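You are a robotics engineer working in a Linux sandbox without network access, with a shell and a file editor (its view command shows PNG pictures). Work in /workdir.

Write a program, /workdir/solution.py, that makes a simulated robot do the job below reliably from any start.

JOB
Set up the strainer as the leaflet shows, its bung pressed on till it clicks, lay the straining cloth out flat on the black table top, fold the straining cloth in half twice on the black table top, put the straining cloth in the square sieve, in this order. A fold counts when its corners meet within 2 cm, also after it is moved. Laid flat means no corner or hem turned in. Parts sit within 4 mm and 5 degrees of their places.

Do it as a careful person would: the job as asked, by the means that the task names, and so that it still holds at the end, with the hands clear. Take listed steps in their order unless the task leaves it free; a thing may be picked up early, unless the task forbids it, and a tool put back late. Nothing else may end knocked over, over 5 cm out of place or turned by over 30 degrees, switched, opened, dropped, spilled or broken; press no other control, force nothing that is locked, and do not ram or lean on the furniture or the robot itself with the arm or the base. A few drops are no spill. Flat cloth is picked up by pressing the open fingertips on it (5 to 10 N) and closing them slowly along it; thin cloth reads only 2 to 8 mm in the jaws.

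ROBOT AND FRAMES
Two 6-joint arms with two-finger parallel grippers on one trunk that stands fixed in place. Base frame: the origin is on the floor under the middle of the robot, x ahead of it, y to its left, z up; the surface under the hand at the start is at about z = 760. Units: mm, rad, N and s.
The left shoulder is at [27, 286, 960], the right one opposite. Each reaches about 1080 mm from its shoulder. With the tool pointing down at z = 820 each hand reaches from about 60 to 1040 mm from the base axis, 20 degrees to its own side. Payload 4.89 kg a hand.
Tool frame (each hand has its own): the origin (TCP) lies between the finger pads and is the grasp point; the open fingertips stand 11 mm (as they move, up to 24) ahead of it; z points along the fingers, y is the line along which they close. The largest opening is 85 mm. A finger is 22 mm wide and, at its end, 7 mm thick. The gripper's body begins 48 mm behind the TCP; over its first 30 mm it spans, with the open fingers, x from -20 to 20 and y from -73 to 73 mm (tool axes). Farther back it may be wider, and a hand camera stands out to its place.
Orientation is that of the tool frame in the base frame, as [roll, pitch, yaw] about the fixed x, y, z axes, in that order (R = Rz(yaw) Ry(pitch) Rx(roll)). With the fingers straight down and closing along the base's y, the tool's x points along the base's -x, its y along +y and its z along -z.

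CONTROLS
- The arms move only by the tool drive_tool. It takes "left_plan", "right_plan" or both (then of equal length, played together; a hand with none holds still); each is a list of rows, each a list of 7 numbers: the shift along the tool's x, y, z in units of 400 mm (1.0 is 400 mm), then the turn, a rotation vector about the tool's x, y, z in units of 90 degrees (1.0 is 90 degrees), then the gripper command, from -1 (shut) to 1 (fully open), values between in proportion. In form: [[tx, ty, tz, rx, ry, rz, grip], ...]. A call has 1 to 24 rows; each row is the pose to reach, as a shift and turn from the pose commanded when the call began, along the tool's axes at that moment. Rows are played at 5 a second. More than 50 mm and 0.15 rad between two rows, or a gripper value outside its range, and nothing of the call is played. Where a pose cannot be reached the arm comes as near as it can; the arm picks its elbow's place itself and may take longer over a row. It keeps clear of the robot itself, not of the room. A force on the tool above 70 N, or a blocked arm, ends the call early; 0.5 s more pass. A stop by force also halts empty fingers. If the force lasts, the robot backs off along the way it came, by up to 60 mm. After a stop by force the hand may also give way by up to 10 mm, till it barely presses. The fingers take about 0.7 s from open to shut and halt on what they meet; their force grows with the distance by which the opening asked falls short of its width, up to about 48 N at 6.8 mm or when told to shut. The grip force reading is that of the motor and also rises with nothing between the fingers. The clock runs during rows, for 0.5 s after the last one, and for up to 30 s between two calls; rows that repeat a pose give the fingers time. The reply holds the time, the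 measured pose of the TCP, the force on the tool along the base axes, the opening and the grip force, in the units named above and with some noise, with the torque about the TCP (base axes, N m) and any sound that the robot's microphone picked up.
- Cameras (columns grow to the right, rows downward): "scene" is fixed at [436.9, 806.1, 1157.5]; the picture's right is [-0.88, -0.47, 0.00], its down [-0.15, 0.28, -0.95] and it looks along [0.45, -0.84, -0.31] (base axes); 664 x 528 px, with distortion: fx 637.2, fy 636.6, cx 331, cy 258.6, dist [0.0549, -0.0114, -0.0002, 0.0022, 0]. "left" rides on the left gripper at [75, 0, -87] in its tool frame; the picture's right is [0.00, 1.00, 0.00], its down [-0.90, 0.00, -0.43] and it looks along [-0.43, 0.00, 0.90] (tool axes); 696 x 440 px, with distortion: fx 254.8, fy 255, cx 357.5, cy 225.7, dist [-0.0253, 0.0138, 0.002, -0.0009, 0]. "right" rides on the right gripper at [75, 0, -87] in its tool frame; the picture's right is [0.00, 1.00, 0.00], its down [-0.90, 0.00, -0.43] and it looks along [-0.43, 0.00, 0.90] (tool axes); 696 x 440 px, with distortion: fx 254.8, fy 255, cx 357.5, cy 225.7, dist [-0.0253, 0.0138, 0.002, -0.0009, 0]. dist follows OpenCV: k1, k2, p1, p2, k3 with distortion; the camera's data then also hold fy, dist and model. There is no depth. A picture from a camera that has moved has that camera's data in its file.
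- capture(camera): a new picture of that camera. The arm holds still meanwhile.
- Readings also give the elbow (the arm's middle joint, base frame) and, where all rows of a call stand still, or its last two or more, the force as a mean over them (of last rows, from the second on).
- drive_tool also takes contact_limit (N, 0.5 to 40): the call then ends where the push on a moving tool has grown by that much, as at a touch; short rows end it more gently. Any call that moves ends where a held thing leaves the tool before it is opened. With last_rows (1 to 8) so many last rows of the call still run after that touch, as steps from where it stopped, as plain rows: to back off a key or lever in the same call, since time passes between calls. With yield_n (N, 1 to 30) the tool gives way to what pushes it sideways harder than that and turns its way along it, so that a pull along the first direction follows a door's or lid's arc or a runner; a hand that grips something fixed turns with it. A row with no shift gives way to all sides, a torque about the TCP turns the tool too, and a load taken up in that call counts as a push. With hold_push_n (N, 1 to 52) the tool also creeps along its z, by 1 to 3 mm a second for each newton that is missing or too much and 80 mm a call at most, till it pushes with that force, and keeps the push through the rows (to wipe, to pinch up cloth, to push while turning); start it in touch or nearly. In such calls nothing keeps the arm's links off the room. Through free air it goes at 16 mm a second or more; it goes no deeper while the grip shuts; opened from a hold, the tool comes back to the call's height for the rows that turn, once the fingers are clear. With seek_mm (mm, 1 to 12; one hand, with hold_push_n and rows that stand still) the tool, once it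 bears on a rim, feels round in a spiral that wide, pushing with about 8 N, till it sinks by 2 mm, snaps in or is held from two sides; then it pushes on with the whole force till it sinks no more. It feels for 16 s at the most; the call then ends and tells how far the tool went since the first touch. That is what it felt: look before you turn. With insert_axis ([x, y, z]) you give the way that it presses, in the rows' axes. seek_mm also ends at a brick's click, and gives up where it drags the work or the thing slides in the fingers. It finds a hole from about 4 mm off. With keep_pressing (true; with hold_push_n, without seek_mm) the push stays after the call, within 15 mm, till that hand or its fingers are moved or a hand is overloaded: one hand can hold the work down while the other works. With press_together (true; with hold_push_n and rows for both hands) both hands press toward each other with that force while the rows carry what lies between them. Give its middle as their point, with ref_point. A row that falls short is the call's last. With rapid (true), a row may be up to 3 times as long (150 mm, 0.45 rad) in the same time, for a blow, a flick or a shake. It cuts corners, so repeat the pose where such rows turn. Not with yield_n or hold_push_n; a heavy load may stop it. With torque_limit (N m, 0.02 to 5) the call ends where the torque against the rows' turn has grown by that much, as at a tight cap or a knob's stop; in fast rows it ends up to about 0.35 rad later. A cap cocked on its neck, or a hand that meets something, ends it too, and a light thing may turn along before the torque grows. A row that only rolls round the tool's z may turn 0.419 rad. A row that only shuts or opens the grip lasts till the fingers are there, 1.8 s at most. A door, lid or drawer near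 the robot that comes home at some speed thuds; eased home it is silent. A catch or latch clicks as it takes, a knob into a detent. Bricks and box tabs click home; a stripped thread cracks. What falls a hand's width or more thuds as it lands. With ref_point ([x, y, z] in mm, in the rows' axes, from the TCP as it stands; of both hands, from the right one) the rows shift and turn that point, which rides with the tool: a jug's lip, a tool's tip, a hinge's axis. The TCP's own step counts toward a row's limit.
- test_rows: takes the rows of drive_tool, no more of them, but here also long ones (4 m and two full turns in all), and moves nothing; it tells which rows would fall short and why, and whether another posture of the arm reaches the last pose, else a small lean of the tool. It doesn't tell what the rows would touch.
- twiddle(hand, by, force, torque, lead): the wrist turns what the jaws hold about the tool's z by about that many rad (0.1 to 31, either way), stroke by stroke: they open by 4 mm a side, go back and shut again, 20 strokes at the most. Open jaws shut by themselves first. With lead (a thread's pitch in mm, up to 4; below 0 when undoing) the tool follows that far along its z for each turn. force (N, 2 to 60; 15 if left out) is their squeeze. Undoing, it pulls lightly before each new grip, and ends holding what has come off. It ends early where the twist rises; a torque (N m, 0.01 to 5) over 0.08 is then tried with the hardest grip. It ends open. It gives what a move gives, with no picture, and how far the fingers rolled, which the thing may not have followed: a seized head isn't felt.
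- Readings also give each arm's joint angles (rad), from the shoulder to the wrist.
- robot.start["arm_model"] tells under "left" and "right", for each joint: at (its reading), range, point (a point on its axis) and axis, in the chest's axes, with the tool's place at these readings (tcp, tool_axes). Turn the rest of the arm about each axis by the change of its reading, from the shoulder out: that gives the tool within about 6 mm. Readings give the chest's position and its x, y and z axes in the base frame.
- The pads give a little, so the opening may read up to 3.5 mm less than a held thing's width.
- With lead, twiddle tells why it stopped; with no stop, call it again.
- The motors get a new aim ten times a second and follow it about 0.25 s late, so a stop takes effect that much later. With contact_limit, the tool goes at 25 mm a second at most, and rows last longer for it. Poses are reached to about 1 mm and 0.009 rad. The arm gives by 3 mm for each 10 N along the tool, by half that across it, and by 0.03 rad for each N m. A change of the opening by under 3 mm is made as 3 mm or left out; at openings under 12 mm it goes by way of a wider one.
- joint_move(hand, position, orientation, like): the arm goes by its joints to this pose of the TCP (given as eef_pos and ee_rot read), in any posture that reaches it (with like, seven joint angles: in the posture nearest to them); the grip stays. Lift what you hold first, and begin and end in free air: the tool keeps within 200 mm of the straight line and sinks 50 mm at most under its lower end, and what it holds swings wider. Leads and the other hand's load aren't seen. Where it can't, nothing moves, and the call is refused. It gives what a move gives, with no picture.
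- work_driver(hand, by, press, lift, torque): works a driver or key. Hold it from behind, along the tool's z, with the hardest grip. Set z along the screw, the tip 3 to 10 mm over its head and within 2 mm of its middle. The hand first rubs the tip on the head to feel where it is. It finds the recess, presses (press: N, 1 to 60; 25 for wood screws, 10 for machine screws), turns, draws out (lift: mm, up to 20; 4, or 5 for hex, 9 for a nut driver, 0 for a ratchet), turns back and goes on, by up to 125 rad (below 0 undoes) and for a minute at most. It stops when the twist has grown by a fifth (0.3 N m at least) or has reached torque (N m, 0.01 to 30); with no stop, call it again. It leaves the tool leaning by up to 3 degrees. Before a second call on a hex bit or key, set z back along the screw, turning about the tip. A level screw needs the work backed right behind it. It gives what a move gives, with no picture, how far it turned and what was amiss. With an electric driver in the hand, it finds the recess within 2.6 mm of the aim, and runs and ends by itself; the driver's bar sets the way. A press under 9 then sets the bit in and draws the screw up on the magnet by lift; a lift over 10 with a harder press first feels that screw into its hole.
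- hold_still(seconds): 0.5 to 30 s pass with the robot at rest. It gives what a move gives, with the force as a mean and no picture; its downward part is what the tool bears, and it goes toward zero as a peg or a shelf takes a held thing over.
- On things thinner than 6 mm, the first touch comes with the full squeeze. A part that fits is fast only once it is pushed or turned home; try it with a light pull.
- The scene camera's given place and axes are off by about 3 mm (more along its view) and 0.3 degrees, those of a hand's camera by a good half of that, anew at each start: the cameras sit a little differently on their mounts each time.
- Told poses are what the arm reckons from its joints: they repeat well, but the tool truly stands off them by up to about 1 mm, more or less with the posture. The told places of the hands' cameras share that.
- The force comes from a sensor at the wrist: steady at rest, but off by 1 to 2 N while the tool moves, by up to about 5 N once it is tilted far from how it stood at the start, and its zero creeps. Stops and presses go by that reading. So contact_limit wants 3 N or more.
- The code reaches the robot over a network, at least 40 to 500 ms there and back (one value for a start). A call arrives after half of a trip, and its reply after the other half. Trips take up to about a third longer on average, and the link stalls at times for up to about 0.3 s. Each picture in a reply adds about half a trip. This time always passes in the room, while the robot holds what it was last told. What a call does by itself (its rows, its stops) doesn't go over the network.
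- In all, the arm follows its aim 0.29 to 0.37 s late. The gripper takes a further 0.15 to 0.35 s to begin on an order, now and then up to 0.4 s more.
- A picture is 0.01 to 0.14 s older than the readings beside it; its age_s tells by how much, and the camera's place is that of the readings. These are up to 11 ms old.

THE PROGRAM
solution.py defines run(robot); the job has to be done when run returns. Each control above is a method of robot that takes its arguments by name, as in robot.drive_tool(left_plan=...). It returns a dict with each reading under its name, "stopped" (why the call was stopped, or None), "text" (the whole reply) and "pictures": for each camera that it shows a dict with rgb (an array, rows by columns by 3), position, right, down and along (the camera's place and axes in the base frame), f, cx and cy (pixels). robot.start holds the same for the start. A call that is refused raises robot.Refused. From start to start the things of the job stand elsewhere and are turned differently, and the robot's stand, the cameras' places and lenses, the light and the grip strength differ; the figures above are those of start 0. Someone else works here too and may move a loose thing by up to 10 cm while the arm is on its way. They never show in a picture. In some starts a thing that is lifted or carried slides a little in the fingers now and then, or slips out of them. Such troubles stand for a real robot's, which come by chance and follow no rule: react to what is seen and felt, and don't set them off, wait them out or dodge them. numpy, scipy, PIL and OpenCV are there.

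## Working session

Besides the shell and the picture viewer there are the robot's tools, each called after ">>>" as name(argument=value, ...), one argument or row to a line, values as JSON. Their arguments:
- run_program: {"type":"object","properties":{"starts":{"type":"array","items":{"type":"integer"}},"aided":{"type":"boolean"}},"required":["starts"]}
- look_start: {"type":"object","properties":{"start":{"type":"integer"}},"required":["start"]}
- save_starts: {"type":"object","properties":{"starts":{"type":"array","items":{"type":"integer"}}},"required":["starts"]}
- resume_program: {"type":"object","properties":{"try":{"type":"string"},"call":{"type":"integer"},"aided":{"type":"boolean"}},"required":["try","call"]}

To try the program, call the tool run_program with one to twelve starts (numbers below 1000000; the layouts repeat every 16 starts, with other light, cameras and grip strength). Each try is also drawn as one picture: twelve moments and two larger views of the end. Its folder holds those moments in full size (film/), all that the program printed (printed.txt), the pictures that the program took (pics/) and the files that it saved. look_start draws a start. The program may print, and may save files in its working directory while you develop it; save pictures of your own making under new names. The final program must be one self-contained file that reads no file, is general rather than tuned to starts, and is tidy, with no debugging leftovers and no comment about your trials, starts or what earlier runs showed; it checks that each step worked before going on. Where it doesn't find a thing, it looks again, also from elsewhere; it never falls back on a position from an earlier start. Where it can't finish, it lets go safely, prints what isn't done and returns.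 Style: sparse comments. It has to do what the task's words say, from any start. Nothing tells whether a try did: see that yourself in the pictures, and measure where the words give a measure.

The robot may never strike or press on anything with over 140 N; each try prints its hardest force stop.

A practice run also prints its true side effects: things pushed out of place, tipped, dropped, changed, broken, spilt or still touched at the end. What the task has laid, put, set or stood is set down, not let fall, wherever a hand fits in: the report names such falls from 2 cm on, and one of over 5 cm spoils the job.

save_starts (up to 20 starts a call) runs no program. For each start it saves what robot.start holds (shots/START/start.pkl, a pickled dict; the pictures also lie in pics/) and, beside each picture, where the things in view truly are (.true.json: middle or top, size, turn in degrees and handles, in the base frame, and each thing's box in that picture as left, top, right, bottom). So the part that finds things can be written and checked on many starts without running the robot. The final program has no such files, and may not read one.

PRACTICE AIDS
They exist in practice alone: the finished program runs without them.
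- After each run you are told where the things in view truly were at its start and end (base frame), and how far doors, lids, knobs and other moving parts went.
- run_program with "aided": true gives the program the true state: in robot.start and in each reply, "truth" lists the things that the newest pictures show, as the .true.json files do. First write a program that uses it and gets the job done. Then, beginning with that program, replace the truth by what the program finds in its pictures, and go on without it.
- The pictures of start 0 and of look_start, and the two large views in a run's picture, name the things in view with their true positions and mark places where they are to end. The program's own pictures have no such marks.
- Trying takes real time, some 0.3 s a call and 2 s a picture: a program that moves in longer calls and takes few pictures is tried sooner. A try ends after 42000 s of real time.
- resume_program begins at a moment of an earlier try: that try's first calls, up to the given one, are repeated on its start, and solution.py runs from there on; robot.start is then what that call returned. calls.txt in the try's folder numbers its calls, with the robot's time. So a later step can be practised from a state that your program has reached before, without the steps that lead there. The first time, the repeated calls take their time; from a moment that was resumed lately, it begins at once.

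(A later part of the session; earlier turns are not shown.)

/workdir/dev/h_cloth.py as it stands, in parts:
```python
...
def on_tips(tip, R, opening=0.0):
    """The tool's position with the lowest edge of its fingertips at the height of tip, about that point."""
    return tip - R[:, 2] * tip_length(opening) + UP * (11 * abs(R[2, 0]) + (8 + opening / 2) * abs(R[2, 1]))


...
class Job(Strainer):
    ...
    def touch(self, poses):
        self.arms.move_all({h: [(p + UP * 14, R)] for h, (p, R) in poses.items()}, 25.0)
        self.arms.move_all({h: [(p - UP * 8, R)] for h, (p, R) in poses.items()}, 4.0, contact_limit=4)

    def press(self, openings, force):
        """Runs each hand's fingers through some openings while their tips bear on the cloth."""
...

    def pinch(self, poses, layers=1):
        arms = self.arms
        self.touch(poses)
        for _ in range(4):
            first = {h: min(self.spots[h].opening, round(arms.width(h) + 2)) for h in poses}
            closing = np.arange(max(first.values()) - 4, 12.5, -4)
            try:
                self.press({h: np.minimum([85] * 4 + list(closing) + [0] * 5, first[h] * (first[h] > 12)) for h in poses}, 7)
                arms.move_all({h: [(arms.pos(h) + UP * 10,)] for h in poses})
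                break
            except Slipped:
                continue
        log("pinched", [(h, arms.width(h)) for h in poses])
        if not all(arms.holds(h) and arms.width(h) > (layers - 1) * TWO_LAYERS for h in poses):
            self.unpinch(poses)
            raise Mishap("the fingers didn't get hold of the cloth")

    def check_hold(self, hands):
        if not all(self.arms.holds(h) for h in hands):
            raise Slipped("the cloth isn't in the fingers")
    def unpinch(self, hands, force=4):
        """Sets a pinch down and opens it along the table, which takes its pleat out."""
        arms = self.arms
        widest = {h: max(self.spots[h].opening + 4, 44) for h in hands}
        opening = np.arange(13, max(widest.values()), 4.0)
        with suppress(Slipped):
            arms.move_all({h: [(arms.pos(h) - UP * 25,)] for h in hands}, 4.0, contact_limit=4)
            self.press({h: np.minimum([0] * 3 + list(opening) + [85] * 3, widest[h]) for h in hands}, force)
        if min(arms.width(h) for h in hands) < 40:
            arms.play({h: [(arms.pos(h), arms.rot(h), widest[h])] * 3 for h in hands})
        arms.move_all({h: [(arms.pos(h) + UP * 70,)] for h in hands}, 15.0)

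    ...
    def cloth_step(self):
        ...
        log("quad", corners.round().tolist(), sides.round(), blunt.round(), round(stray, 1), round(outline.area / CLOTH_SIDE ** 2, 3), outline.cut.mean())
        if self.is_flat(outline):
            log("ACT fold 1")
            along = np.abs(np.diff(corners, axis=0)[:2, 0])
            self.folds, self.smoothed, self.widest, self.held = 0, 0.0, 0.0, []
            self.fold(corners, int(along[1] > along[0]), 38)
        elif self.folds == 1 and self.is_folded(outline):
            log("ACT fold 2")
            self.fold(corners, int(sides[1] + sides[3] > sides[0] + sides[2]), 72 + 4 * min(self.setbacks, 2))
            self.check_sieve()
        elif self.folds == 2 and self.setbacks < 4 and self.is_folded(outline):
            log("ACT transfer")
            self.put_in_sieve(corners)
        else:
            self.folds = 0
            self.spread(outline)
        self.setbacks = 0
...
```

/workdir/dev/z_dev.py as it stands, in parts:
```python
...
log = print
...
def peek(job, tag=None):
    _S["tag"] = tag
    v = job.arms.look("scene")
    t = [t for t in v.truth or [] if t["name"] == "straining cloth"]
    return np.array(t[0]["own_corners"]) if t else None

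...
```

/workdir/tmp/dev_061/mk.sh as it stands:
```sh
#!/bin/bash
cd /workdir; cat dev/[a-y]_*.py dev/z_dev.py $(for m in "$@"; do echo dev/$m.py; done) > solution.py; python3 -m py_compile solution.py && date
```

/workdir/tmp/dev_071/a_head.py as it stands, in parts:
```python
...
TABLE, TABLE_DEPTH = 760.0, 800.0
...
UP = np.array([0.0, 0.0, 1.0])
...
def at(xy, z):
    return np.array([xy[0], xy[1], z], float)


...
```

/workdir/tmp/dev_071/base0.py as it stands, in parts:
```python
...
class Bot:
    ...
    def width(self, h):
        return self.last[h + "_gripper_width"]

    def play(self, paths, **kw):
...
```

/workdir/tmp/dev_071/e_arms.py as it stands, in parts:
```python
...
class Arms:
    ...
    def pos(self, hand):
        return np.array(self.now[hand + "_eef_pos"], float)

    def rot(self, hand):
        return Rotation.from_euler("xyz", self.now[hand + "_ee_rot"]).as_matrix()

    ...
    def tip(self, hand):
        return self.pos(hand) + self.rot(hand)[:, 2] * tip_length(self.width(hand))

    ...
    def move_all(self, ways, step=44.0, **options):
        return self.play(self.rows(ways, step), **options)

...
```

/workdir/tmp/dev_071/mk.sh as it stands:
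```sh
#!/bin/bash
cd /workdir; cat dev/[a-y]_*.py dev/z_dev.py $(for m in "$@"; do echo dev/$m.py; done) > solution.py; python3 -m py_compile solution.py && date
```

```bash
cd /workdir && cat dev/x.py dev/m18.py dev/m9.py dev/v1.py dev/m8.py dev/z_dev.py dev/t.py dev/st.py dev/final.py dev/lg2 dev/show
```

```text
RUN = int(re.search(r"(\d+)_start", os.getcwd()).group(1))
def state(job, tag):
    K = peek(job, str(tag)); a = job.arms
    log("RESULT", tag, [(round(a.width(h), 1), round(a.now[h + "_grasp_force"], 1), round(a.force(h)[2], 1), round(a.tip(h)[2] - TABLE, 1)) for h in HANDS], K[:, 1], np.linalg.norm(K - np.roll(K, -1, 0), axis=1).round())

def EXP(job):
    arms = job.arms
    o, c, b = look(job)
    s = side_lengths(c); k = int(s[1] + s[3] > s[0] + s[2])
    a, b = ((c[i] + c[(i + 1) % 4]) / 2 for i in (k, k + 2))
    d = at(unit(b - a), 0); opening = 62
    poses = job.reach_for([[Spot(at(q, TABLE) + e * 22, e, opening, e)] for q, e in ((a, d), (b, -d))])
    job.touch(poses)
    for steps in ([62, 62, 62, 58, 54, 50, 46, 42, 38, 34, 30, 26, 22, 18, 14, 14], [14, 9, 9], [9, 5, 5]):
        job.press({h: np.array(steps) for h in poses}, 7); state(job, steps[-1])
    for z in (10, 50):
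        arms.move_all({h: [(arms.pos(h) + UP * z,)] for h in poses}, 15.0); state(job, f"up{z}")
    arms.play({h: [(arms.pos(h), arms.rot(h), 0.0)] * 3 for h in poses}); state(job, "shut")

def close(job, q, hand="left"):
    job.arms.park(OTHER[hand]); _S["tag"] = "close"
    job.arms.inspect(hand, at(q, TABLE), 0.0, 170, 70)

def look(job):
    o = job.see_cloth(); c, b, s = o.quad()
    log("quad", c.round().tolist(), side_lengths(c).round(), b.round(), round(s, 1), round(o.area / CLOTH_SIDE ** 2, 3), o.cut.mean())
    return o, c, b

def main(robot):
    job = resumed(robot)
    job.table.things.pop("cloth", None); job.cloth = np.array([520.0, 60.0, TABLE])
    EXP(job)

CLOTH_ROUNDS = 5
FOLDS = 0
def main(robot):
    job = resumed(robot)
    job.table.things.pop("cloth", None); job.cloth = np.array([520.0, 60.0, TABLE]); _S["cap"] = 1
    job.folds, job.crease = FOLDS, np.array([-1.0, 0, 0])
    job.do_cloth(); print("DONE")
FOLDS = 1; CLOTH_ROUNDS = 3
def _no(job, outline): raise RuntimeError('would spread')
Job.spread = _no

CLOTH_ROUNDS = 22


import pickle, builtins, traceback, time, os, re
np.set_printoptions(precision=2, suppress=True, linewidth=200, legacy="1.25")
_S = {"t": 0.0, "n": 0, "meta": [], "calls": 0}
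_m = re.search(r"start(\d+)", os.getcwd())
START = int(_m.group(1)) if _m else -1

def print(*a, **k):
    with open("log.txt", "a") as f:
        builtins.print(f"[{_S['calls']} {_S['t']:.0f}s p{_S['n']}]", *a, file=f)
    with open("clock.txt", "a") as f:
        builtins.print(_S['calls'], _S['t'], time.time(), str(a[0])[:20], file=f)

log = print

class Spy:
    def __init__(self, robot):
        self._r, self.start, self.Refused = robot, robot.start, robot.Refused
        self.truth = robot.start.get("truth")
        if "arm_model" not in self.start or "left_eef_pos" not in self.start:
            self.start = dict(self.hold_still(seconds=0.5))
            self.start["arm_model"] = {"left": {"point": [[60, 420, 0]]}, "right": {"point": [[60, -420, 0]]}}
    def __getattr__(self, name):
        f = getattr(self._r, name)
        def call(**k):
            r = f(**k)
            _S["calls"] += 1
            _S["t"] = r.get("time", _S["t"])
            if name == "capture":
                self.truth = r.get("truth"); self.pic = r["pictures"][k["camera"]]
            extra = [l for l in r["text"].split("\n") if not l.startswith(("left_", "right_", "chest", "time", "taken")) and "as much as was" not in l and "joints allow" not in l and "every row" not in l]
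            if extra: print("   >>", " | ".join(extra)[:130 if name == "test_rows" else 300])
            return r
        return call

_look = Arms.look
def _look2(self, camera):
    v = _look(self, camera)
    _S["n"] += 1
    pic = {k: x for k, x in self.robot.pic.items() if k != "rgb"}
    _S["meta"].append(dict(pic=pic, cam=camera, opening=self.width(camera) if camera in HANDS else None, mount=self.mount.get(camera),
                           truth=self.robot.truth, call=_S["calls"], tag=_S.pop("tag", None), now={k: x for k, x in self.now.items() if k not in ("pictures", "text", "truth", "arm_model")}))
    pickle.dump(_S["meta"], open("meta.pkl", "wb"))
    v.truth = self.robot.truth
    for t in v.truth or []:
        if t["name"] == "straining cloth" and _S.get("cloth"):
            K = np.array(t["own_corners"])
            print("   truth", K.astype(int).tolist(), t["top_z"], t["lies_open"], np.linalg.norm(K - np.roll(K, -1, 0), axis=1).astype(int))
    return v
Arms.look = _look2

def peek(job, tag=None):
    _S["tag"] = tag
    v = job.arms.look("scene")
    t = [t for t in v.truth or [] if t["name"] == "straining cloth"]
    return np.array(t[0]["own_corners"]) if t else None

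_recover = Bench.recover
def _recover2(self):
    _S["mishaps"] = _S.get("mishaps", 0) + 1
    if _S["mishaps"] > _S.get("cap", 8): raise RuntimeError("dev cap")
    _recover(self)
Bench.recover = _recover2

_do_cloth = Job.do_cloth
def _do_cloth2(job):
    _S["cloth"] = True; _S["mishaps"] = 0; print("ASSEMBLED")
    pickle.dump(dict(table=job.table.__dict__ | {"grid": None}, pan=job.pan, sieve=job.sieve, mount=job.arms.mount), open("state.pkl", "wb"))
    _do_cloth(job); print("FINISHED", peek(job))
Job.do_cloth = _do_cloth2
main = run

def run(robot):
    try:
        main(Spy(robot))
    except BaseException:
        print(traceback.format_exc())
        builtins.print(traceback.format_exc().splitlines()[-1])

import sys,glob,json,pickle,time
sys.path.insert(0,'/workdir/dev')
for _f in sorted(glob.glob('/workdir/dev/[a-y]_*.py')): exec(compile(open(_f).read(),_f,'exec'))
from mont import mont
_S={}
np.set_printoptions(precision=2,suppress=True,linewidth=200)
def load(f,mount=None,opening=85):
    d=pickle.load(open(f,'rb'))
    pic,r=d[0],d[1]
    if len(d)>2:
        opening=d[2]
        if mount is None: mount=d[3]
    v=View(pic,None if pic['rgb'].shape[0]==528 else opening,mount);v.reply=r
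    return v
def things(r,name): return [t for t in r['truth'] if t['name']==name and 'centre' in t]
def bgr(v): return v.rgb[...,::-1].copy()
def dots(im,px,col=(0,0,255),r=1):
    for p in np.atleast_2d(px):
        if np.isfinite(p).all(): cv2.circle(im,(int(p[0]*16),int(p[1]*16)),r*16,col,-1,cv2.LINE_AA,4)
    return im
class Run:
    def __init__(s,d):
        s.d=d if '/' in d else glob.glob(f'/workdir/runs/{d}')[0]
        s.meta=pickle.load(open(s.d+'/meta.pkl','rb'));s.files=sorted(glob.glob(s.d+'/pics/*.png'),key=lambda f:int(f.split('/')[-1].split('_')[0]))[-len(s.meta):]
    def __len__(s): return len(s.meta)
    def __getitem__(s,n):
        n=n-1 if n>0 else n
        m=s.meta[n];pic=dict(m['pic']);pic['rgb']=cv2.imread(s.files[n])[...,::-1]
        v=View(pic,m['opening'],m['mount']);v.meta=m;v.truth=m['truth'];return v
    def show(s,ns,out='/workdir/tmp/a.png',cols=3,scale=.7):
        ims=[]
        for n in ns:
            im=cv2.imread(s.files[n-1 if n>0 else n]);cv2.putText(im,f'p{n}',(5,22),0,.8,(0,255,255),2);ims.append(im)
        mont(ims,out,cols,scale)
def topview(v,c,half=230,step=1.6,z=762):
    g=Grid((c[0]-half,c[1]-half),(c[0]+half,c[1]+half),step)
    im=np.ascontiguousarray(v.sample(v.rgb,g.plane(z))[::-1,::-1,::-1])
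    to=lambda xy:(np.array(g.shape)-1-g.cell(xy))[...,::-1]
    return im,to
def sheet(pattern,tags,out='/workdir/tmp/a.png',cols=6,half=230,step=1.8,centre=None):
    ims=[]
    runs=sorted(glob.glob('/workdir/runs/'+pattern),key=lambda d:(d.split('/')[-1][:3],int(d.split('start')[-1])))
    for tag in tags:
        for d in runs:
            r=Run(d)
            for n,m in enumerate(r.meta):
                if m.get('tag')==tag:
                    v=r[n+1];t=[t for t in (v.truth or []) if t['name']=='straining cloth']
                    if m['cam']=='scene':
                        c=v.project(np.array(t[0]['centre'])).astype(int);s=int(half/step)
                        im=cv2.getRectSubPix(bgr(v),(2*s,2*s),(float(c[0]),float(c[1])))
                    else:
                        im,to=topview(v,t[0]['centre'] if t else centre,half,step)
                        for i,k in enumerate(t[0]['own_corners'] if t else []):
                            p=to(v.on_plane(v.project(np.array(k)),762));dots(im,p,(0,0,255),2);cv2.putText(im,str(i),(int(p[0])+3,int(p[1])-3),0,.45,(255,0,0),1)
                    cv2.putText(im,f"{d.split('start')[-1]} {tag} p{n+1}",(3,14),0,.45,(0,255,255),1);ims.append(im)
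    mont(ims,out,cols,1)
def table_of(r):
    views=[r[n] for n in range(1,5)]
    b=Bench.__new__(Bench);b.table=Table();t=b.table
    pan=search_pan(views);t.find_top(views);t.find_board(views);t.find_leaflet(views);b.set_pan(pan);t.trim_top()
    return t
def cloth_truth(v):
    t=[t for t in (v.truth or []) if t['name']=='straining cloth']
    return t[0] if t else None
def story(d,out='/workdir/tmp/a.png',cols=6,step=2.2,first=1,half=250,ret=False):
    r=Run(d);ims=[];last=None
    for n,m in enumerate(r.meta):
        if n+1<first or not m.get('tag'): continue
        v=r[n+1];t=cloth_truth(v)
        if t is None: continue
        im,to=topview(v,t['centre'],half,step)
        for i,k in enumerate(t['own_corners']):
            p=to(v.on_plane(v.project(np.array(k)),762));dots(im,p,(0,0,255),2);cv2.putText(im,str(i),(int(p[0])+3,int(p[1])-3),0,.45,(255,0,0),1)
        cv2.putText(im,f"{d.split('start')[-1]} {m['tag']} p{n+1} {t['lies_open']}",(3,14),0,.45,(0,255,255),1);ims.append(im)
    if ret: return ims
    mont(ims,out,cols,1)
def stories(run,starts,cols=9,step=2.6,half=220,out='/workdir/tmp/a.png'):
    ims=[]
    for s in starts:
        r=Run(f'{run}_start{s}');a=[];last=None
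        for n,m in enumerate(r.meta):
            if m.get('tag') not in ('see','sieve'): continue
            v=r[n+1];t=cloth_truth(v)
            if t is None: continue
            K=np.array(t['own_corners'])
            if last is not None and np.abs(K-last).max()<4: continue
            last=K
            im,to=topview(v,t['centre'],half,step)
            for i,k in enumerate(K):
                p=to(v.on_plane(v.project(k),762));dots(im,p,(0,0,255),2);cv2.putText(im,str(i),(int(p[0])+3,int(p[1])-3),0,.4,(255,0,0),1)
            cv2.putText(im,f"{s} p{n+2} {t['lies_open']}",(3,12),0,.4,(0,255,255),1);a.append(im)
        if a: ims+=a+[np.zeros_like(a[0])]*((-len(a))%cols)
    mont(ims,out,cols,1)
import os
def fake_job(d):
    """A Job with the table of a run, and a robot that only records."""
    r=Run(d);st=pickle.load(open(r.d+'/state.pkl','rb')) if os.path.exists(r.d+'/state.pkl') else None
    class Rb:
        class Refused(Exception): pass
        start=dict(r.meta[-1]['now'],arm_model={"left": {"point": [[60, 420, 0]]}, "right": {"point": [[60, -420, 0]]}})
        def test_rows(s,**k): return {'text':''}
    job=Job(Rb())
    if st:
        job.table.__dict__.update(st['table']|{'grid':job.table.grid});job.pan,job.sieve=st['pan'],st['sieve'];job.table.edge=job.table.grid.xy[job.table.top][:,0].min()-4
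    return r,job
def flats(runs,lo=0.9,hi=2):
    for d in runs:
        r,job=fake_job(d)
        if job.sieve is None: continue
        for n,m in enumerate(r.meta):
            if m.get('tag')=='see' and m['cam']=='left' and n+1<len(r):
                t=cloth_truth(r[n+1])
                if t and lo<t['lies_open']<hi:
                    job.cloth=at(t['centre'],TABLE);o=job.outline_in([r[n+1],r[n+2]])
                    if o: yield d,n+1,r,job,o,t
def crops(d,ns=None,size=240,out='/workdir/tmp/a.png',cols=4,px=340):
    r=Run(d);ims=[]
    for n in ns or range(1,len(r)+1):
        v=r[n];t=cloth_truth(v)
        if t is None: continue
        c=v.project(np.array(t['centre']))
        im=cv2.resize(cv2.getRectSubPix(bgr(v),(size,size),(float(c[0]),float(c[1]))),(px,px),interpolation=cv2.INTER_CUBIC);cv2.putText(im,f"p{n} {v.meta.get('tag')}",(3,14),0,.5,(0,255,255),1);ims.append(im)
    mont(ims,out,cols,1)
def tipcrops(d,ns,size=130,px=260,cols=5,out='/workdir/tmp/a.png'):
    r=Run(d);ims=[]
    for n in ns:
        v=r[n];t=cloth_truth(v);K=np.array(t['own_corners']);c=v.project(K.mean(0))
        im=cv2.resize(cv2.getRectSubPix(bgr(v),(size,size),(float(c[0]),float(c[1]))),(px,px),interpolation=cv2.INTER_CUBIC)
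        for i,k in enumerate(K):
            p=(v.project(k)-c)*px/size+px/2;dots(im,p,(0,0,255),2);cv2.putText(im,str(i),(int(p[0])+3,int(p[1])-3),0,.4,(255,0,0),1)
        cv2.putText(im,f"p{n} {v.meta.get('tag')}",(3,14),0,.5,(0,255,255),1);ims.append(im)
    mont(ims,out,cols,1)
log=print
import sys,base64,zlib,os
exec(open('/workdir/dev/t.py').read())
d='/workdir/runs/'+sys.argv[1]
if os.path.exists(d+'/state.pkl'): st=pickle.load(open(d+'/state.pkl','rb'))
else:
    r=Run(d);t=table_of(r);b=Bench.__new__(Bench);b.table=t
    tr={x['name']:x for m in r.meta for x in (m['truth'] or []) if 'centre' in x}
    yaw=lambda x:np.radians([v for k,v in x.items() if 'turn' in k or 'yaw' in k][0])
    pan=np.r_[tr['straining pan']['centre'][:2],yaw(tr['straining pan'])];b.set_pan(pan)
    b.note_loose_things([r[n] for n in range(1,5)])
    sv=np.r_[tr['square sieve']['centre'][:2],844.5,pan[2],0,0]
    st=dict(table=t.__dict__|{'grid':None},pan=pan,sieve=sv,mount={m['cam']:m['mount'] for m in r.meta})
st['table']['leaflet']=st['table']['leaflet'].round()
open('/workdir/dev/stdata.py','w').write('''
def resumed(robot):
    import zlib, base64
    st = pickle.loads(zlib.decompress(base64.b64decode(%r)))
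    job = Job(robot)
    job.table.__dict__.update(st["table"] | {"grid": job.table.grid})
    job.table.edge = job.table.grid.xy[job.table.top][:, 0].min() - 4
    job.pan, job.sieve, job.arms.mount = st["pan"], st["sieve"], st["mount"]
    job.table.mark("sieve", square(job.sieve, job.sieve[3], SIEVE_SIDE), job.sieve[2] - TABLE + 2)
    pickle.dump(st, open("state.pkl", "wb"))
    _S["cloth"] = True
    return job
''' % base64.b64encode(zlib.compress(pickle.dumps(st))))
import glob,re
s="".join(open(f).read() for f in sorted(glob.glob('/workdir/dev/[a-y]_*.py')))
s="\n".join(l for l in s.split("\n") if not re.match(r'\s*(log\(|peek\(|_S\[)',l))
assert "_S" not in re.sub(r"[A-Z]_S","",s), [l for l in s.split("\n") if re.search(r"\b_S\b",l)]
open('/workdir/solution.py','w').write(s); compile(s,'s','exec'); print(len(s.split("\n")),"lines; longest",max(map(len,s.split("\n"))))
#!/usr/bin/env python3
# lg2 run starts... : one line per cloth round
import sys,re,glob
run=sys.argv[1]
for s in sys.argv[2:]:
    L=open(f'/workdir/runs/{run}_start{s}/log.txt').read().split('\n');print('==',s);out='';tr='';on=False
    for l in L:
        if 'ASSEMBLED' in l: on=True
        if not on: continue
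        m=re.match(r'\[(\d+) (\d+)s p(\d+)\] (.*)',l)
        if not m:
            if 'Error' in l: out+=' !'+l[:80]
            continue
        c,t,p,x=m.groups();x=x.strip()
        nums=lambda z:[float(v) for v in re.findall(r'-?\d+\.?\d*(?:e-?\d+)?',z)]
        if x.startswith('truth'):
            n=nums(x);tr=' '.join(f'{int(n[3*i])},{int(n[3*i+1])}'+('^' if n[3*i+2]>772 else '') for i in range(4))+f' o{n[13]}'
        elif x.startswith('quad'):
            print(out);n=nums(x);out=f'{c} p{p} {tr} a{n[17]:.2f}'+(' cut' if n[18]>0 else '')
            if n[17]>.85 or n[16]<12: out+=' S'+'/'.join(str(int(v)) for v in n[8:12])+f' b{max(n[12:16]):.0f} s{n[16]:.0f}'
            tr=''
        elif x.startswith('ACT'): out+=' |'+re.sub(r' \d$','',x[4:]) if 'fold' not in x else ' |'+x[4:]
        elif x.startswith('plan') and 'smooth' not in out:
            h=re.findall(r"'(\w)\w+', array\(\[ *(-?\d+)\., *(-?\d+)\.\]",x);k=re.match(r'plan \[(\d*)',x).group(1)
            out+=(f' #{k}' if k!='0' else '')+' '+' '.join(f'{a}{b},{c}' for a,b,c in h)
        elif x.startswith('pinched'): out+=' w'+'/'.join(f'{v:.1f}' for v in nums(x))
        elif x.startswith('span'): out+=f' sp{nums(x)[0]:.0f}'
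        elif x.startswith('lay'):
            n=nums(x);out+=f' {"away" if n[2]>0 else "tow"}@{int(n[0])},{int(n[1])}'+(f'x{n[4]}/{n[5]}' if (n[4],n[5])!=(1,0) else '')
        elif x.startswith(('corners','>>','ASSEM','plan','Trace','if _S')): pass
        else: out+=' !'+x.replace('the cloth: ','')[:int(90)]
    print(out)
#!/bin/bash
# show [size] [first]: log and crops of the last run
cd /workdir; d=$(ls runs | tail -1); echo $d; grep -v truth runs/$d/log.txt | cut -c1-200; dev/py <<F
crops('$d',range(${2:-3},len(Run('$d'))+1),size=${1:-240},cols=5,px=280)
F
```

```bash
cd /workdir && python3 - <<'E'
p='dev/h_cloth.py';s=open(p).read()
old=s[s.index("    def pinch(self, poses, layers=1):"):s.index("        log(\"pinched\", [(h, arms.width(h)) for h in poses])")]
new='''    def pinch(self, poses, layers=1):
        """On two layers the fingers close gently to the end and shut only in the air, or the inner one is squeezed out."""
        arms = self.arms
        self.touch(poses)
        for _ in range(4):
            first = {h: min(self.spots[h].opening, round(arms.width(h) + 2)) for h in poses}
            closing = [85] * 4 + list(np.arange(max(first.values()) - 4, 12.5, -4))
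            try:
                for steps in [closing + [0] * 5] if layers == 1 else [closing + [14], [14, 9, 9], [9, 5, 5]]:
                    self.press({h: np.minimum(steps, first[h] * (first[h] > 12)) for h in poses}, 7)
                arms.move_all({h: [(arms.pos(h) + UP * 10,)] for h in poses})
                break
            except Slipped:
                continue
        if layers > 1:
            log("gentle", [(h, arms.width(h)) for h in poses], peek(self, "pinched"))
            arms.move_all({h: [(arms.pos(h) + UP * 40,)] for h in poses}, 15.0)
            arms.play({h: [(arms.pos(h), arms.rot(h), 0.0)] * 3 for h in poses})
'''
s=s.replace(old,new)
s=s.replace("72 + 4 * min(self.setbacks, 2))","62)")
s=s.replace("arms.move_all({h: [(arms.pos(h) - UP * 25,)] for h in hands}, 4.0, contact_limit=4)","arms.move_all({h: [(on_tips(at(arms.tip(h), TABLE - 12), arms.rot(h)),)] for h in hands}, 4.0, contact_limit=4)")
open(p,'w').write(s)
E
grep -n "def unpinch" -A 14 dev/h_cloth.py
python3 dev/st.py 059_start44; dev/mk.sh stdata m9 v1
```

```text
160:    def unpinch(self, hands, force=4):
161-        """Sets a pinch down and opens it along the table, which takes its pleat out."""
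162-        arms = self.arms
163-        widest = {h: max(self.spots[h].opening + 4, 44) for h in hands}
164-        opening = np.arange(13, max(widest.values()), 4.0)
165-        with suppress(Slipped):
166-            arms.move_all({h: [(on_tips(at(arms.tip(h), TABLE - 12), arms.rot(h)),)] for h in hands}, 4.0, contact_limit=4)
167-            self.press({h: np.minimum([0] * 3 + list(opening) + [85] * 3, widest[h]) for h in hands}, force)
168-        if min(arms.width(h) for h in hands) < 40:
169-            arms.play({h: [(arms.pos(h), arms.rot(h), widest[h])] * 3 for h in hands})
170-        arms.move_all({h: [(arms.pos(h) + UP * 70,)] for h in hands}, 15.0)
171-
172-    def runways(self, size, lead_in, yaws, near=(520.0, 30.0), leans=(0.0,)):
173-        """Places for laying down a rectangle, the best first."""
174-        table, grid = self.table, self.table.grid
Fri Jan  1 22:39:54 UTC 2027
```

>>> resume_program(
  try="068_start44",
  call=358,
  aided=true,
)

```text
start 44: the program ran to its end; ended at 907 s after 52 calls; force stops 0; side effects: none; picture: runs/078_start44/film.png
truly, at the start (base frame, mm): straining pan middle [727.0, 451.0, 790.0], turned 103.0 degrees; support bar middle [528.0, -228.0, 781.0], turned -103.0 degrees; support bar middle [572.0, -239.0, 781.0], turned -103.0 degrees; support bar middle [617.0, -250.0, 781.0], turned -103.0 degrees; square sieve middle [807.0, -313.0, 786.0], turned 33.0 degrees; drain bung middle [527.0, 192.0, 772.0], turned -175.0 degrees; straining cloth middle [718.0, 46.0, 780.0], its own corners [[692.0, 30.0, 761.0], [756.0, -39.0, 761.0], [773.0, 38.0, 816.0], [611.0, 144.0, 761.0]], 23% lying open; black table top top [725.0, 100.0, 760.0], turned 0.0 degrees; square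 sieve top [807.0, -313.0, 772.0], turned 33.0 degrees; sieve board middle [691.0, -268.0, 768.0], turned -103.0 degrees
truly, at the end (base frame, mm): straining pan middle [727.0, 451.0, 790.0], turned 103.0 degrees; support bar middle [660.0, 437.0, 803.0], turned -77.0 degrees; support bar middle [728.0, 451.0, 803.0], turned -77.0 degrees; support bar middle [796.0, 467.0, 803.0], turned -78.0 degrees; square sieve middle [728.0, 451.0, 827.0], turned 12.0 degrees; straining cloth middle [730.0, 451.0, 816.0], its own corners [[821.0, 396.0, 814.0], [822.0, 402.0, 815.0], [812.0, 394.0, 814.0], [818.0, 395.0, 816.0]], 26% lying open; black table top top [725.0, 100.0, 760.0], turned 0.0 degrees; square sieve top [728.0, 451.0, 813.0], turned 102.0 degrees; aluminium guide bar middle [750.0, 630.0, 769.0], turned -2.0 degrees; sieve board middle [691.0, -268.0, 768.0], turned -103.0 degrees
```

```bash
cd /workdir && grep -v "^\[.*truth" runs/071_start49/log.txt | tail -70 | cut -c1-260
```

```text
[404 892s p84] sieve [694.5  480.52 812.52   0.74   0.01   0.01] 0.7964601769911505
[408 899s p86] sieve [703.27 479.94 808.94   0.74   0.03   0.03] 0.6343612334801763
[408 899s p86] sieve off [ 35.51  12.87 -35.56] 2.9811604250850383
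[410 904s p87] still [ 1.03  1.39  0.09 -0.   -0.    0.  ] 0.48148148148148145
[410 904s p87] the sieve: it has been moved
[423 924s p93] sieve [698.11 476.15 811.81   0.74  -0.02   0.02] 0.6188340807174888
[423 924s p93] sieve off [ 30.35   9.08 -32.69] 2.955881262095019
[425 929s p94] still [ 0.17  0.38  0.    0.    0.   -0.  ] 0.4626865671641791
[425 929s p94] the sieve: it has been moved
[438 948s p100] sieve [692.98 470.49 812.93   0.73   0.03  -0.01] 0.6233183856502242
[438 948s p100] sieve off [ 25.21   3.42 -31.57] 2.8302643180320493
[440 953s p101] still [-0.18  0.35  0.07 -0.   -0.    0.01] 0.32857142857142857
[440 953s p101] the sieve: it has been moved
[453 972s p107] sieve [698.16 476.24 811.56   0.73  -0.03   0.03] 0.5829596412556054
[453 972s p107] the sieve: the sieve can't be made out
[466 990s p113] sieve [693.08 470.3  812.99   0.73   0.03  -0.01] 0.6666666666666666
[466 990s p113] sieve off [ 25.32   3.23 -31.51] 2.7780886025404
[468 994s p114] still [-2.21  1.41  0.3  -0.   -0.   -0.  ] 0.39344262295081966
[468 994s p114] the sieve: it has been moved
[481 1013s p120] sieve [691.74 471.69 813.59   0.73   0.03  -0.01] 0.7098214285714286
[481 1013s p120] sieve off [ 23.97   4.62 -30.91] 2.7671803406832067
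[483 1018s p121] still [-0.23  0.53  0.11 -0.   -0.    0.01] 0.2647058823529412
[483 1018s p121] the sieve: it has been moved
[496 1039s p127] sieve [696.49 477.49 811.16   0.73  -0.02   0.02] 0.59375
[496 1039s p127] the sieve: the sieve can't be made out
[496 1039s p127] Traceback (most recent call last):
  File "solution.py", line 1123, in persist
    if step():
       ~~~~^^
  File "solution.py", line 1628, in fit_sieve_step
    pose = self.measure_sieve(hand, near)
  File "solution.py", line 1537, in measure_sieve
    raise Mishap("the sieve can't be made out")
<run_path>.Mishap: the sieve can't be made out

During handling of the above exception, another exception occurred:

Traceback (most recent call last):
  File "solution.py", line 2472, in run
    main(Spy(robot))
    ~~~~^^^^^^^^^^^^
  File "solution.py", line 2390, in run
    steps[0][1]()
    ~~~~~~~~~~~^^
  File "solution.py", line 2466, in _do_cloth2
    _do_cloth(job); print("FINISHED", peek(job))
    ~~~~~~~~~^^^^^
  File "solution.py", line 2381, in do_cloth
    self.persist("the cloth", self.cloth_step, CLOTH_ROUNDS)
    ~~~~~~~~~~~~^^^^^^^^^^^^^^^^^^^^^^^^^^^^^^^^^^^^^^^^^^^^
  File "solution.py", line 1123, in persist
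    if step():
       ~~~~^^
  File "solution.py", line 2368, in cloth_step
    self.check_sieve()
    ~~~~~~~~~~~~~~~~^^
  File "solution.py", line 2255, in check_sieve
    self.persist("the sieve", self.fit_sieve_step, 8)
    ~~~~~~~~~~~~^^^^^^^^^^^^^^^^^^^^^^^^^^^^^^^^^^^^^
  File "solution.py", line 1128, in persist
    self.recover()
    ~~~~~~~~~~~~^^
  File "solution.py", line 2086, in recover
    super().recover()
    ~~~~~~~~~~~~~~~^^
  File "solution.py", line 2458, in _recover2
    if _S["mishaps"] > _S.get("cap", 8): raise RuntimeError("dev cap")
                                         ^^^^^^^^^^^^^^^^^^^^^^^^^^^^^
RuntimeError: dev cap
```

```bash
cd /workdir && cut -c1-230 runs/078_start44/log.txt; grep -v "^\[.*truth" runs/071_start49/log.txt | grep -n -i "sieve\|pan \|ASSEM" | head -40 | cut -c1-220
```

```text
[0 0s p0] ASSEMBLED
[2 784s p1]    truth [[605, 261, 761], [597, -52, 761], [602, -53, 767], [604, 261, 762]] 772.0 0.49 [313   7 314   1]
[3 784s p2]    truth [[605, 261, 761], [597, -52, 761], [602, -53, 767], [604, 261, 762]] 772.0 0.49 [313   7 314   1]
[3 784s p2] quad [[446.0, -51.0], [608.0, -52.0], [605.0, 265.0], [447.0, 266.0]] [162. 317. 158. 318.] [8. 4. 3. 2.] 6.1 0.516 0.0
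[3 784s p2] ACT fold 2
[4 784s p2] plan [0] [('right', array([584., 106.]), 0.0), ('left', array([469., 107.]), 0.0)]
[13 814s p3]    truth [[604, 230, 761], [595, -22, 761], [603, -19, 765], [603, 229, 762]] 801.0 0.41 [252   9 248   1]
[13 814s p3] gentle [('right', 2.9), ('left', 3.6)] [[604. 230. 761.]
 [595. -22. 761.]
 [603. -19. 765.]
 [603. 229. 762.]]
[15 823s p3] pinched [('right', 2.9), ('left', 3.6)]
[17 831s p3] span 117.22708387397559
[18 831s p4]    truth [[549, -18, 793], [534, -4, 787], [530, -19, 802], [548, -22, 801]] 955.0 0.06 [21 21 18  9]
[18 831s p4] lay [447.  61.] [-1.  0.] 1 0 0.7
[27 851s p5]    truth [[576, -25, 761], [583, -12, 763], [564, -27, 761], [571, -25, 762]] 776.0 0.26 [14 24  7  5]
[29 854s p6]    truth [[576, -25, 761], [583, -12, 763], [564, -27, 761], [571, -25, 762]] 776.0 0.26 [14 24  7  5]
[29 854s p6] sieve [726.51 450.77 843.93  -1.36  -0.     0.  ] 1.0
[31 858s p7]    truth [[576, -25, 761], [583, -12, 763], [564, -27, 761], [571, -25, 762]] 776.0 0.26 [14 24  7  5]
[32 858s p8]    truth [[576, -25, 761], [583, -12, 763], [564, -27, 761], [571, -25, 762]] 776.0 0.26 [14 24  7  5]
[32 858s p8] quad [[415.0, -21.0], [581.0, -28.0], [582.0, 130.0], [419.0, 134.0]] [166. 159. 163. 155.] [4. 8. 3. 1.] 6.7 0.265 0.0
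[32 858s p8] ACT transfer
[34 862s p8] plan [0] [('left', array([411.,  57.]), 0.0)]
[39 875s p8] pinched 1.9
[40 875s p9]    truth [[582, -25, 761], [590, -12, 763], [570, -28, 761], [577, -26, 762]] 784.0 0.25 [15 25  7  5]
[42 880s p10]    truth [[537, -13, 796], [527, -3, 795], [511, -8, 803], [538, -15, 802]] 960.0 0.07 [14 18 27  6]
[51 906s p11]    truth [[821, 396, 814], [822, 402, 815], [812, 394, 814], [818, 395, 816]] 830.0 0.26 [ 6 12  6  3]
[51 906s p11] in sieve [159. 157. 160. 157.] 1.0178983570450693 0.0 (array([2.23, 5.31, 2.1 , 1.76]), 4.4058986916522285)
[52 906s p12]    truth [[821, 396, 814], [822, 402, 815], [812, 394, 814], [818, 395, 816]] 830.0 0.26 [ 6 12  6  3]
[52 906s p12] FINISHED [[821. 396. 814.]
 [822. 402. 815.]
 [812. 394. 814.]
 [818. 395. 816.]]
[52 906s p12] DONE
1:[15 28s p8] pan [667.79 467.58   0.69] [-1.16 -0.46  1.59 -0.   -0.    0.  ] 0.9938775510204082 6.198718011379242
36:[124 237s p39] sieve [ 767.98 -333.96  802.15    0.16   -0.      0.  ] 1.0
37:[124 237s p39] sieve off [ 100.87 -801.9   -42.35] -30.334096636010518
39:[138 269s p42] sieve [429.7   40.85 794.32   0.26  -0.     0.  ] 1.0
40:[138 269s p42] sieve off [-237.42 -427.09  -50.18] -24.417309351681563
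44:[153 300s p46] sieve [669.14 467.99 844.21   0.69   0.     0.  ] 1.0
45:[153 300s p46] sieve off [ 1.38  0.92 -0.29] 0.17142711542810748
46:[153 300s p46] ASSEMBLED
52:[164 337s p48] span 228.9757744939736
59:[183 380s p51] span 296.72668330516865
66:[204 431s p54] span 219.96763936868746
73:[224 476s p57] span 212.0948238292265
79:[245 529s p60] span 271.26118420914366
91:[281 611s p65] span 231.47227513367193
98:[301 659s p68] span 239.78274885834412
105:[320 698s p71] span 214.98482568452638
115:[355 782s p76] span 272.8622385225129
126:[392 870s p81] span 101.38274691383097
128:[404 892s p84] sieve [694.5  480.52 812.52   0.74   0.01   0.01] 0.7964601769911505
129:[408 899s p86] sieve [703.27 479.94 808.94   0.74   0.03   0.03] 0.6343612334801763
130:[408 899s p86] sieve off [ 35.51  12.87 -35.56] 2.9811604250850383
132:[410 904s p87] the sieve: it has been moved
133:[423 924s p93] sieve [698.11 476.15 811.81   0.74  -0.02   0.02] 0.6188340807174888
134:[423 924s p93] sieve off [ 30.35   9.08 -32.69] 2.955881262095019
136:[425 929s p94] the sieve: it has been moved
137:[438 948s p100] sieve [692.98 470.49 812.93   0.73   0.03  -0.01] 0.6233183856502242
138:[438 948s p100] sieve off [ 25.21   3.42 -31.57] 2.8302643180320493
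140:[440 953s p101] the sieve: it has been moved
141:[453 972s p107] sieve [698.16 476.24 811.56   0.73  -0.03   0.03] 0.5829596412556054
142:[453 972s p107] the sieve: the sieve can't be made out
143:[466 990s p113] sieve [693.08 470.3  812.99   0.73   0.03  -0.01] 0.6666666666666666
144:[466 990s p113] sieve off [ 25.32   3.23 -31.51] 2.7780886025404
146:[468 994s p114] the sieve: it has been moved
147:[481 1013s p120] sieve [691.74 471.69 813.59   0.73   0.03  -0.01] 0.7098214285714286
148:[481 1013s p120] sieve off [ 23.97   4.62 -30.91] 2.7671803406832067
150:[483 1018s p121] the sieve: it has been moved
151:[496 1039s p127] sieve [696.49 477.49 811.16   0.73  -0.02   0.02] 0.59375
152:[496 1039s p127] the sieve: the sieve can't be made out
157:  File "solution.py", line 1628, in fit_sieve_step
158:    pose = self.measure_sieve(hand, near)
```

```bash
cd /workdir && cat dev/f_strainer.py | sed -n 1,330p
```

```text
# ---------------------------------------------------------------- the job

class Bench:
    """Finding things, and the grasps that all parts share."""

    def __init__(self, robot):
        self.table = Table()
        self.arms = Arms(robot, self.table)
        self.pan = self.sieve = self.sighting = self.lead = None
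        self.pan_lost, self.first_views = False, []

    def overview(self, shift=0.0):
        views = []
        for x, lean in ((400.0, -0.1), (690.0, 0.0)):
            self.arms.move_all({h: [(at(self.arms.pos(h), max(self.arms.pos(h)[2], TABLE + 300)),),
                                    ([x + shift, y + shift, TABLE + 440], down(0, lean), 85.0)]
                                for h, y in zip(HANDS, (260, -210))}, 48.0)
            views += [self.arms.look(h) for h in HANDS]
        return views

    def survey(self):
        table = self.table
        for shift in (0.0, 60.0, -50.0):
            views = self.overview(shift)
            pan = search_pan(views)
            if pan is not None and table.find_top(views) and table.find_board(views) and table.find_leaflet(views):
                break
        else:
            raise Mishap("the table, the pan, the board or the leaflet can't be seen")
        self.set_pan(pan)
        table.trim_top()
        self.note_loose_things(views)
        self.first_views = views
        self.calibrate_on_pan()
        return True

    def note_loose_things(self, views):
        table = self.table
        sieve = search_sieve(views, table.grid)
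        if sieve is not None:
            self.mark_sieve(sieve)
        cloth = table.cloth_in(views)
        if cloth is not None:
            table.things["cloth"] = morph(cloth, cv2.MORPH_DILATE, 1), CLOTH_HEAP

    def set_pan(self, pose):
        self.pan = pose
        grid = self.table.grid
        outer, inner = (grid.polygon(square(pose, pose[2], PAN_SIDE + extra)) for extra in (2, -12))
        self.table.things.update(pan=(outer, PAN_HEIGHT), walls=(outer & ~inner, PAN_HEIGHT))

    def mark_sieve(self, pose):
        self.table.mark("sieve", square(pose, pose[3], SIEVE_SIDE + 2), pose[2] - TABLE + 2)

    def pan_point(self, x=0.0, y=0.0, z=0.0):
        return at(self.pan, TABLE) + turn(UP * self.pan[2]) @ [x, y, z]

    def calibrate_on_pan(self):
        """Measures the pan from several sides, and with it how the left camera sits on its hand."""
        arms = self.arms
        for _ in range(3):
            rim = self.pan_point(z=PAN_HEIGHT)
            radial = bearing(rim - arms.base["left"])
            views = [arms.inspect("left", rim, radial + h, height, ahead)
                     for h, height, ahead in ((0.1, 300, 50), (1.6, 250, 30), (-1.3, 260, 30), (-1.3, 170, 40))]
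            pose, mount, share = fit_outline(views, [v.grey for v in views], pan_outline, self.pan, [20, 20, 0.2], 2,
                                             (9, 4, 2.5, 2), arms.mount["left"])
            notches = notch_evidence(views, pose)
            log("pan", pose, mount, share, notches)
            if share > 0.8 and abs(notches) > 1.5:
                pose[2] = wrap(pose[2] + (notches < 0) * np.pi / 2, np.pi)
                arms.mount["left"] = mount
                return self.set_pan(pose)
            self.search_for_pan()
        raise Mishap("the pan can't be made out")

    def search_for_pan(self):
        pose = search_pan(self.overview(np.random.uniform(-40, 40)))
        if pose is not None:
            self.set_pan(pose)

    def recheck_pan(self, view):
        """Follows small shifts of the pan; a large one is a mishap."""
        for reaches in ((4, 2.5, 2), (14, 7, 3, 2)):
            pose, _, share = fit_outline([view], [view.grey], pan_outline, self.pan, [3, 3, 0.03], 2, reaches)
            if share > 0.7:
                break
        log("recheck", pose - self.pan, share)
        if share < 0.55:
            raise PanMoved("the pan isn't where it was")
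        self.set_pan(pose)

    def best_pose(self, hand, options, opening, without):
        """Of (position, rotation, merit) the best one that the hand reaches without touching anything else."""
        arms, points = self.arms, gripper_points(opening)
        maps = [self.table.heights(without, margin) for margin in (0, 6, 15)]
        best = None
        for p, R, merit, *rest in options:
            slack = min(arms.slack(hand, p, R), arms.slack(hand, p + UP * 110, R))
            clear = [arms.clearance(p, R, points, heights) > -1.5 for heights in maps]
            score = merit + min(slack, 40) / 40 + 3 * clear[0] + sum(clear)
            hard = arms.clearance(p, R, points, self.table.heights(without + ("cloth",))) if not clear[0] else 0
            if slack > 0 and hard > -1.5 and (best is None or score > best[0]):
                best = score, p, R, *rest
        return None if best is None else best[1:]

    def grasp(self, hand, p, R, opening, shut, widths, still_there=None):
        """Goes down to p with the fingers open, shuts them, and checks that they hold something of that width."""
        arms = self.arms
        arms.travel(hand, p + UP * 32, R, opening)
        if still_there and not still_there(arms.look(hand)):
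            raise Mishap("it has been moved")
        touched = arms.move(hand, p, R, step=5.0, contact_limit=6)
        if touched and arms.pos(hand)[2] > p[2] + 6:
            arms.move(hand, p + UP * 50)
            raise Mishap("the fingers met something on the way down")
        if touched:
            arms.move(hand, arms.pos(hand) + UP * 0.8)
        arms.jaws(hand, shut)
        if not widths[0] < arms.width(hand) < widths[1]:
            arms.jaws(hand, opening)
            arms.move(hand, p + UP * 50)
            raise Mishap("the fingers didn't get hold of it")

    def let_go(self, hand, opening, rise=45.0):
        arms = self.arms
        arms.jaws(hand, opening)
        arms.load[hand] = np.zeros((0, 3))
        arms.move(hand, arms.pos(hand) - arms.rot(hand)[:, 2] * rise, step=20.0)

    def set_down(self, hand, p, R, opening):
        """Lowers what the hand holds till it stands, about at the pose p, and lets go."""
        arms = self.arms
        arms.travel(hand, p + UP * 14, R, step=32.0)
        arms.move(hand, p - UP * 8, R, step=4.0, contact_limit=4)
        self.let_go(hand, opening)

    def free_spot(self, size, yaws, without=(), near=(480.0, 0.0), hands=HANDS):
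        """The place and yaw for a rectangle on the bare table, within the hands' reach and near a given place."""
        grid, room = self.table.grid, self.table.room(without).astype(np.float32)
        reach = np.max([np.linalg.norm(grid.xy - self.arms.base[h][:2], axis=2) for h in hands], axis=0)
        cost = 0.03 * np.linalg.norm(grid.xy - near[:2], axis=2)
        cost += np.maximum(reach - 760, 0) + np.maximum(340 - grid.xy[..., 0], 0)
        half = norm(size) / 2 + grid.step
        window = Grid((-half, -half), (half, half), grid.step)
        best = None
        for k, yaw in enumerate(yaws):
            kernel = window.polygon(square((0, 0), yaw, *size)).astype(np.uint8)
            taken = cv2.filter2D((room == 0).astype(np.float32), -1, kernel / kernel.sum())
            score = np.minimum(cv2.erode(room, kernel), 30) - 300 * taken - cost - 0.5 * k
            cell = np.unravel_index(np.argmax(score), grid.shape)
            if best is None or score[cell] > best[0]:
                best = score[cell], grid.place(cell), yaw
        return best[1:]

    def recover(self):
        """After a mishap: sets down whatever a hand still holds, and lifts both hands clear."""
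        arms = self.arms
        arms.rest()
        for hand in HANDS:
            try:
                if len(arms.load[hand]):
                    self.lead = arms.pos(hand) + arms.rot(hand) @ arms.load[hand].mean(0)
                if len(arms.load[hand]) and arms.width(hand) > 0.6 and arms.asked[hand] < arms.width(hand):
                    p, R = arms.pos(hand), arms.rot(hand)
                    load = arms.load[hand] @ R.T
                    middle, size, angle = cv2.minAreaRect(load[:, :2].astype(np.float32))
                    spot, _ = self.free_spot(np.array(size) + 60, [np.radians(angle)], near=p, hands=(hand,))
                    self.set_down(hand, at(spot - middle, TABLE - load[:, 2].min()), R, arms.width(hand) + 16)
                    self.lead = spot
            except Mishap as mishap:
                print("while setting down:", mishap)
            arms.load[hand] = np.zeros((0, 3))
            try:
                if arms.asked[hand] < 14:
                    arms.jaws(hand, arms.width(hand) + 14)
                arms.move(hand, at(arms.pos(hand), max(arms.pos(hand)[2], TABLE + 150)), step=25.0)
            except Mishap as mishap:
                print("while lifting clear:", mishap)
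                with suppress(Mishap):
                    arms.move(hand, arms.pos(hand) + UP * 40, down(heading_of(arms.rot(hand))), step=10.0)

    def persist(self, what, step, tries):
        """Repeats a step till it reports that its work is done."""
        for _ in range(tries):
            try:
                if self.pan_lost:
                    self.search_for_pan()
                    self.calibrate_on_pan()
                    self.pan_lost = False
                if step():
                    return
            except Mishap as mishap:
                print(f"{what}: {mishap}")
                self.pan_lost |= isinstance(mishap, PanMoved)
                self.recover()
                self.sighting = None
        raise GiveUp(f"no success with {what}")


class Strainer(Bench):
    """The leaflet's steps: bung, bars, sieve."""

    def __init__(self, robot):
        super().__init__(robot)
        self.filled, self.misses, self.strays = set(), [], []
        self.pressed = False

    def look_round(self):
        views = self.overview(np.random.uniform(-40, 40))
        self.note_loose_things(views)
        return views

    def nearer_hand(self, p, reach=860):
        return "left" if norm((p[:3] - self.arms.base["left"])[:2]) < reach or p[1] > -60 else "right"

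    # ------------------------------------------------------------ bung

    def measure_bung(self, hand, near):
        """The bung's middle, the direction of its closed end, and a picture from above."""
        radial = bearing(near - self.arms.base[hand])
        views = [self.arms.inspect(hand, near, radial, 230, 100)]
        outline = red_blob(views[0], near)
        if outline is not None:
            near = views[0].on_plane(outline.mean(0), near[2])
        views.append(self.arms.inspect(hand, near, radial, 180, 0))
        found = fit_bung(views, near) or fit_bung(views[1:], near)
        if found is None:
            raise Mishap("the bung isn't where it was")
        centre, axis = found
        if centre[2] < TABLE + BUNG_SIZE / 2 + 5 and not self.table.grid.value(self.table.things["pan"][0], centre)[0]:
            centre = views[1].on_plane(views[1].project(centre), TABLE + BUNG_SIZE / 2)
        view = views[1]
        if axis[2] < 0.5:
            view = self.arms.inspect(hand, centre, radial + wrap(bearing(axis) - radial, np.pi), 160, 110)
            axis = axis * np.sign(axis @ (view.pos - centre))
        return centre, -axis if shows_hole(view, centre, axis) else axis, views[1]

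    def take_bung(self, hand, centre, view, frames, bite):
        """Grips the bung in the best of some (rotation, merit), keeping the fingertips off the cloth."""
        arms, options = self.arms, []
        light = np.log(whiteness(view) + 20)
        for R, merit in frames:
            p = centre - R[:, 2] * (tip_length(BUNG_SIZE) - bite)
            feet = box_corners(np.linspace(-13, 13, 7), (-27, -22, -18, -15, 15, 18, 22, 27), (0,))
            feet = at(centre, TABLE + 6) + feet @ turn(UP * heading_of(R)).T
            swing = abs(wrap(heading_of(R) - heading_of(arms.rot(hand))))
            options.append((p, R, merit - 0.1 * swing - 12 * view.sample(light, feet).mean()))
        pose = self.best_pose(hand, options, 36, ("bung", "pan", "cloth"))
        if pose is None:
            return None
        self.grasp(hand, *pose, 36, 17, (19.5, 26))
        p, R = arms.pos(hand), arms.rot(hand)
        held = R.T @ (centre - p) * [1, 0, 1]
        arms.load[hand] = held + box_corners((-12, 12), (-12, 12), (-12, 12)) @ R
        arms.move(hand, p + UP * 25, step=12.0)
        return held

    def put_bung_down(self, hand, held, frames):
        place = at(self.free_spot(np.array([90.0, 90.0]), [0.0])[0], TABLE + BUNG_SIZE / 2)
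        options = []
        for swing in np.radians(np.arange(-180, 180, 15)):
            for R in (turn(UP * swing) @ R for R in frames):
                options.append((place - R @ held, R, -0.2 * abs(wrap(heading_of(R) - heading_of(self.arms.rot(hand))))))
        pose = self.best_pose(hand, options, 36, ())
        if pose is None:
            raise Mishap("no way to set the bung down")
        self.set_down(hand, *pose, 44)
        return place

    def turn_bung(self, hand, centre, axis, view):
        """Gives a bung that isn't upright a quarter turn, or else brings it to where there is room for that."""
        lying = abs(axis[2]) < 0.5
        headings = bearing(axis) + np.array([0, np.pi]) if lying else np.radians(np.arange(-180, 180, 20))
        frames = [(down(h, lean), 0.0) for h in headings for lean in (0.58, -0.99)
                  if not lying or lean * (toward(h) @ axis) < 0]
        held = self.take_bung(hand, centre, view, frames, 2.0)
        if held is not None:
            R = self.arms.rot(hand)
            return self.put_bung_down(hand, held, [turn(unit(np.cross(UP, R[:, 2])) * np.pi / 2) @ R])
        held = self.take_bung(hand, centre, view, [(down(h, lean), -abs(lean)) for h in headings for lean in (0, 0.3, -0.3)], 5.0)
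        if held is None:
            raise Mishap("no way to reach the bung")
        return self.put_bung_down(hand, held, [self.arms.rot(hand)])

    def press_bung(self, held):
        """Sets the held bung on the nipple and pushes till it clicks."""
        arms = self.arms
        grip = arms.rot("left")
        nipple = self.pan_point(z=NIPPLE_TOP + BUNG_SIZE / 2)
        options = []
        for swing in np.radians(np.arange(-180, 180, 15)):
            R = turn(UP * swing) @ grip
            options.append((nipple - R @ held, R, -0.2 * abs(wrap(heading_of(R) - bearing(nipple - arms.base["left"])))))
        pose = self.best_pose("left", options, 40, ("pan",))
        if pose is None:
            raise Mishap("no way to reach the nipple")
        p, R = pose
        arms.travel("left", p + UP * 130, R, step=36.0)
        self.recheck_pan(arms.look("left"))
        p = self.pan_point(z=NIPPLE_TOP + BUNG_SIZE / 2) - R @ held
        arms.move("left", p + UP * 8, R, step=30.0)
        arms.settle("left", p + UP * 8, R)
        arms.sounds = ""
        arms.move("left", p - UP * 16, R, step=3.0, contact_limit=6)
        log("touch", arms.pos("left") - p, arms.force("left"))
        arms.load["left"] = np.zeros((0, 3))
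        if not self.clicked():
            seek = {"seek_mm": 4} if arms.pos("left")[2] > p[2] - 3 else {}
            arms.play({"left": [(arms.pos("left"), arms.rot("left"), 0.0)] * 8},
                      hold_push_n=45, insert_axis=(R.T @ -UP).tolist(), **seek)
        log("pushed", arms.pos("left") - p, arms.force("left"))
        self.let_go("left", 40, 70)

    def clicked(self):
        return "snap" in self.arms.sounds or "click" in self.arms.sounds

    def push_bung_home(self, centre):
        """Presses on the bung's top with the shut fingertips."""
        arms = self.arms
        top = centre + UP * (BUNG_SIZE / 2 + tip_length(0))
        options = [(top, down(h), -abs(wrap(h - heading_of(arms.rot("left"))))) for h in np.radians(np.arange(0, 360, 15))]
        pose = self.best_pose("left", options, 0, ("pan",))
        if pose is None:
            raise Mishap("no way to reach the nipple")
        arms.travel("left", top + UP * 60, pose[1], 0.0)
        arms.move("left", top + UP * 6, pose[1], step=25.0)
        arms.settle("left", top + UP * 6, pose[1])
        arms.move("left", top - UP * 8, pose[1], step=3.0, contact_limit=6)
```

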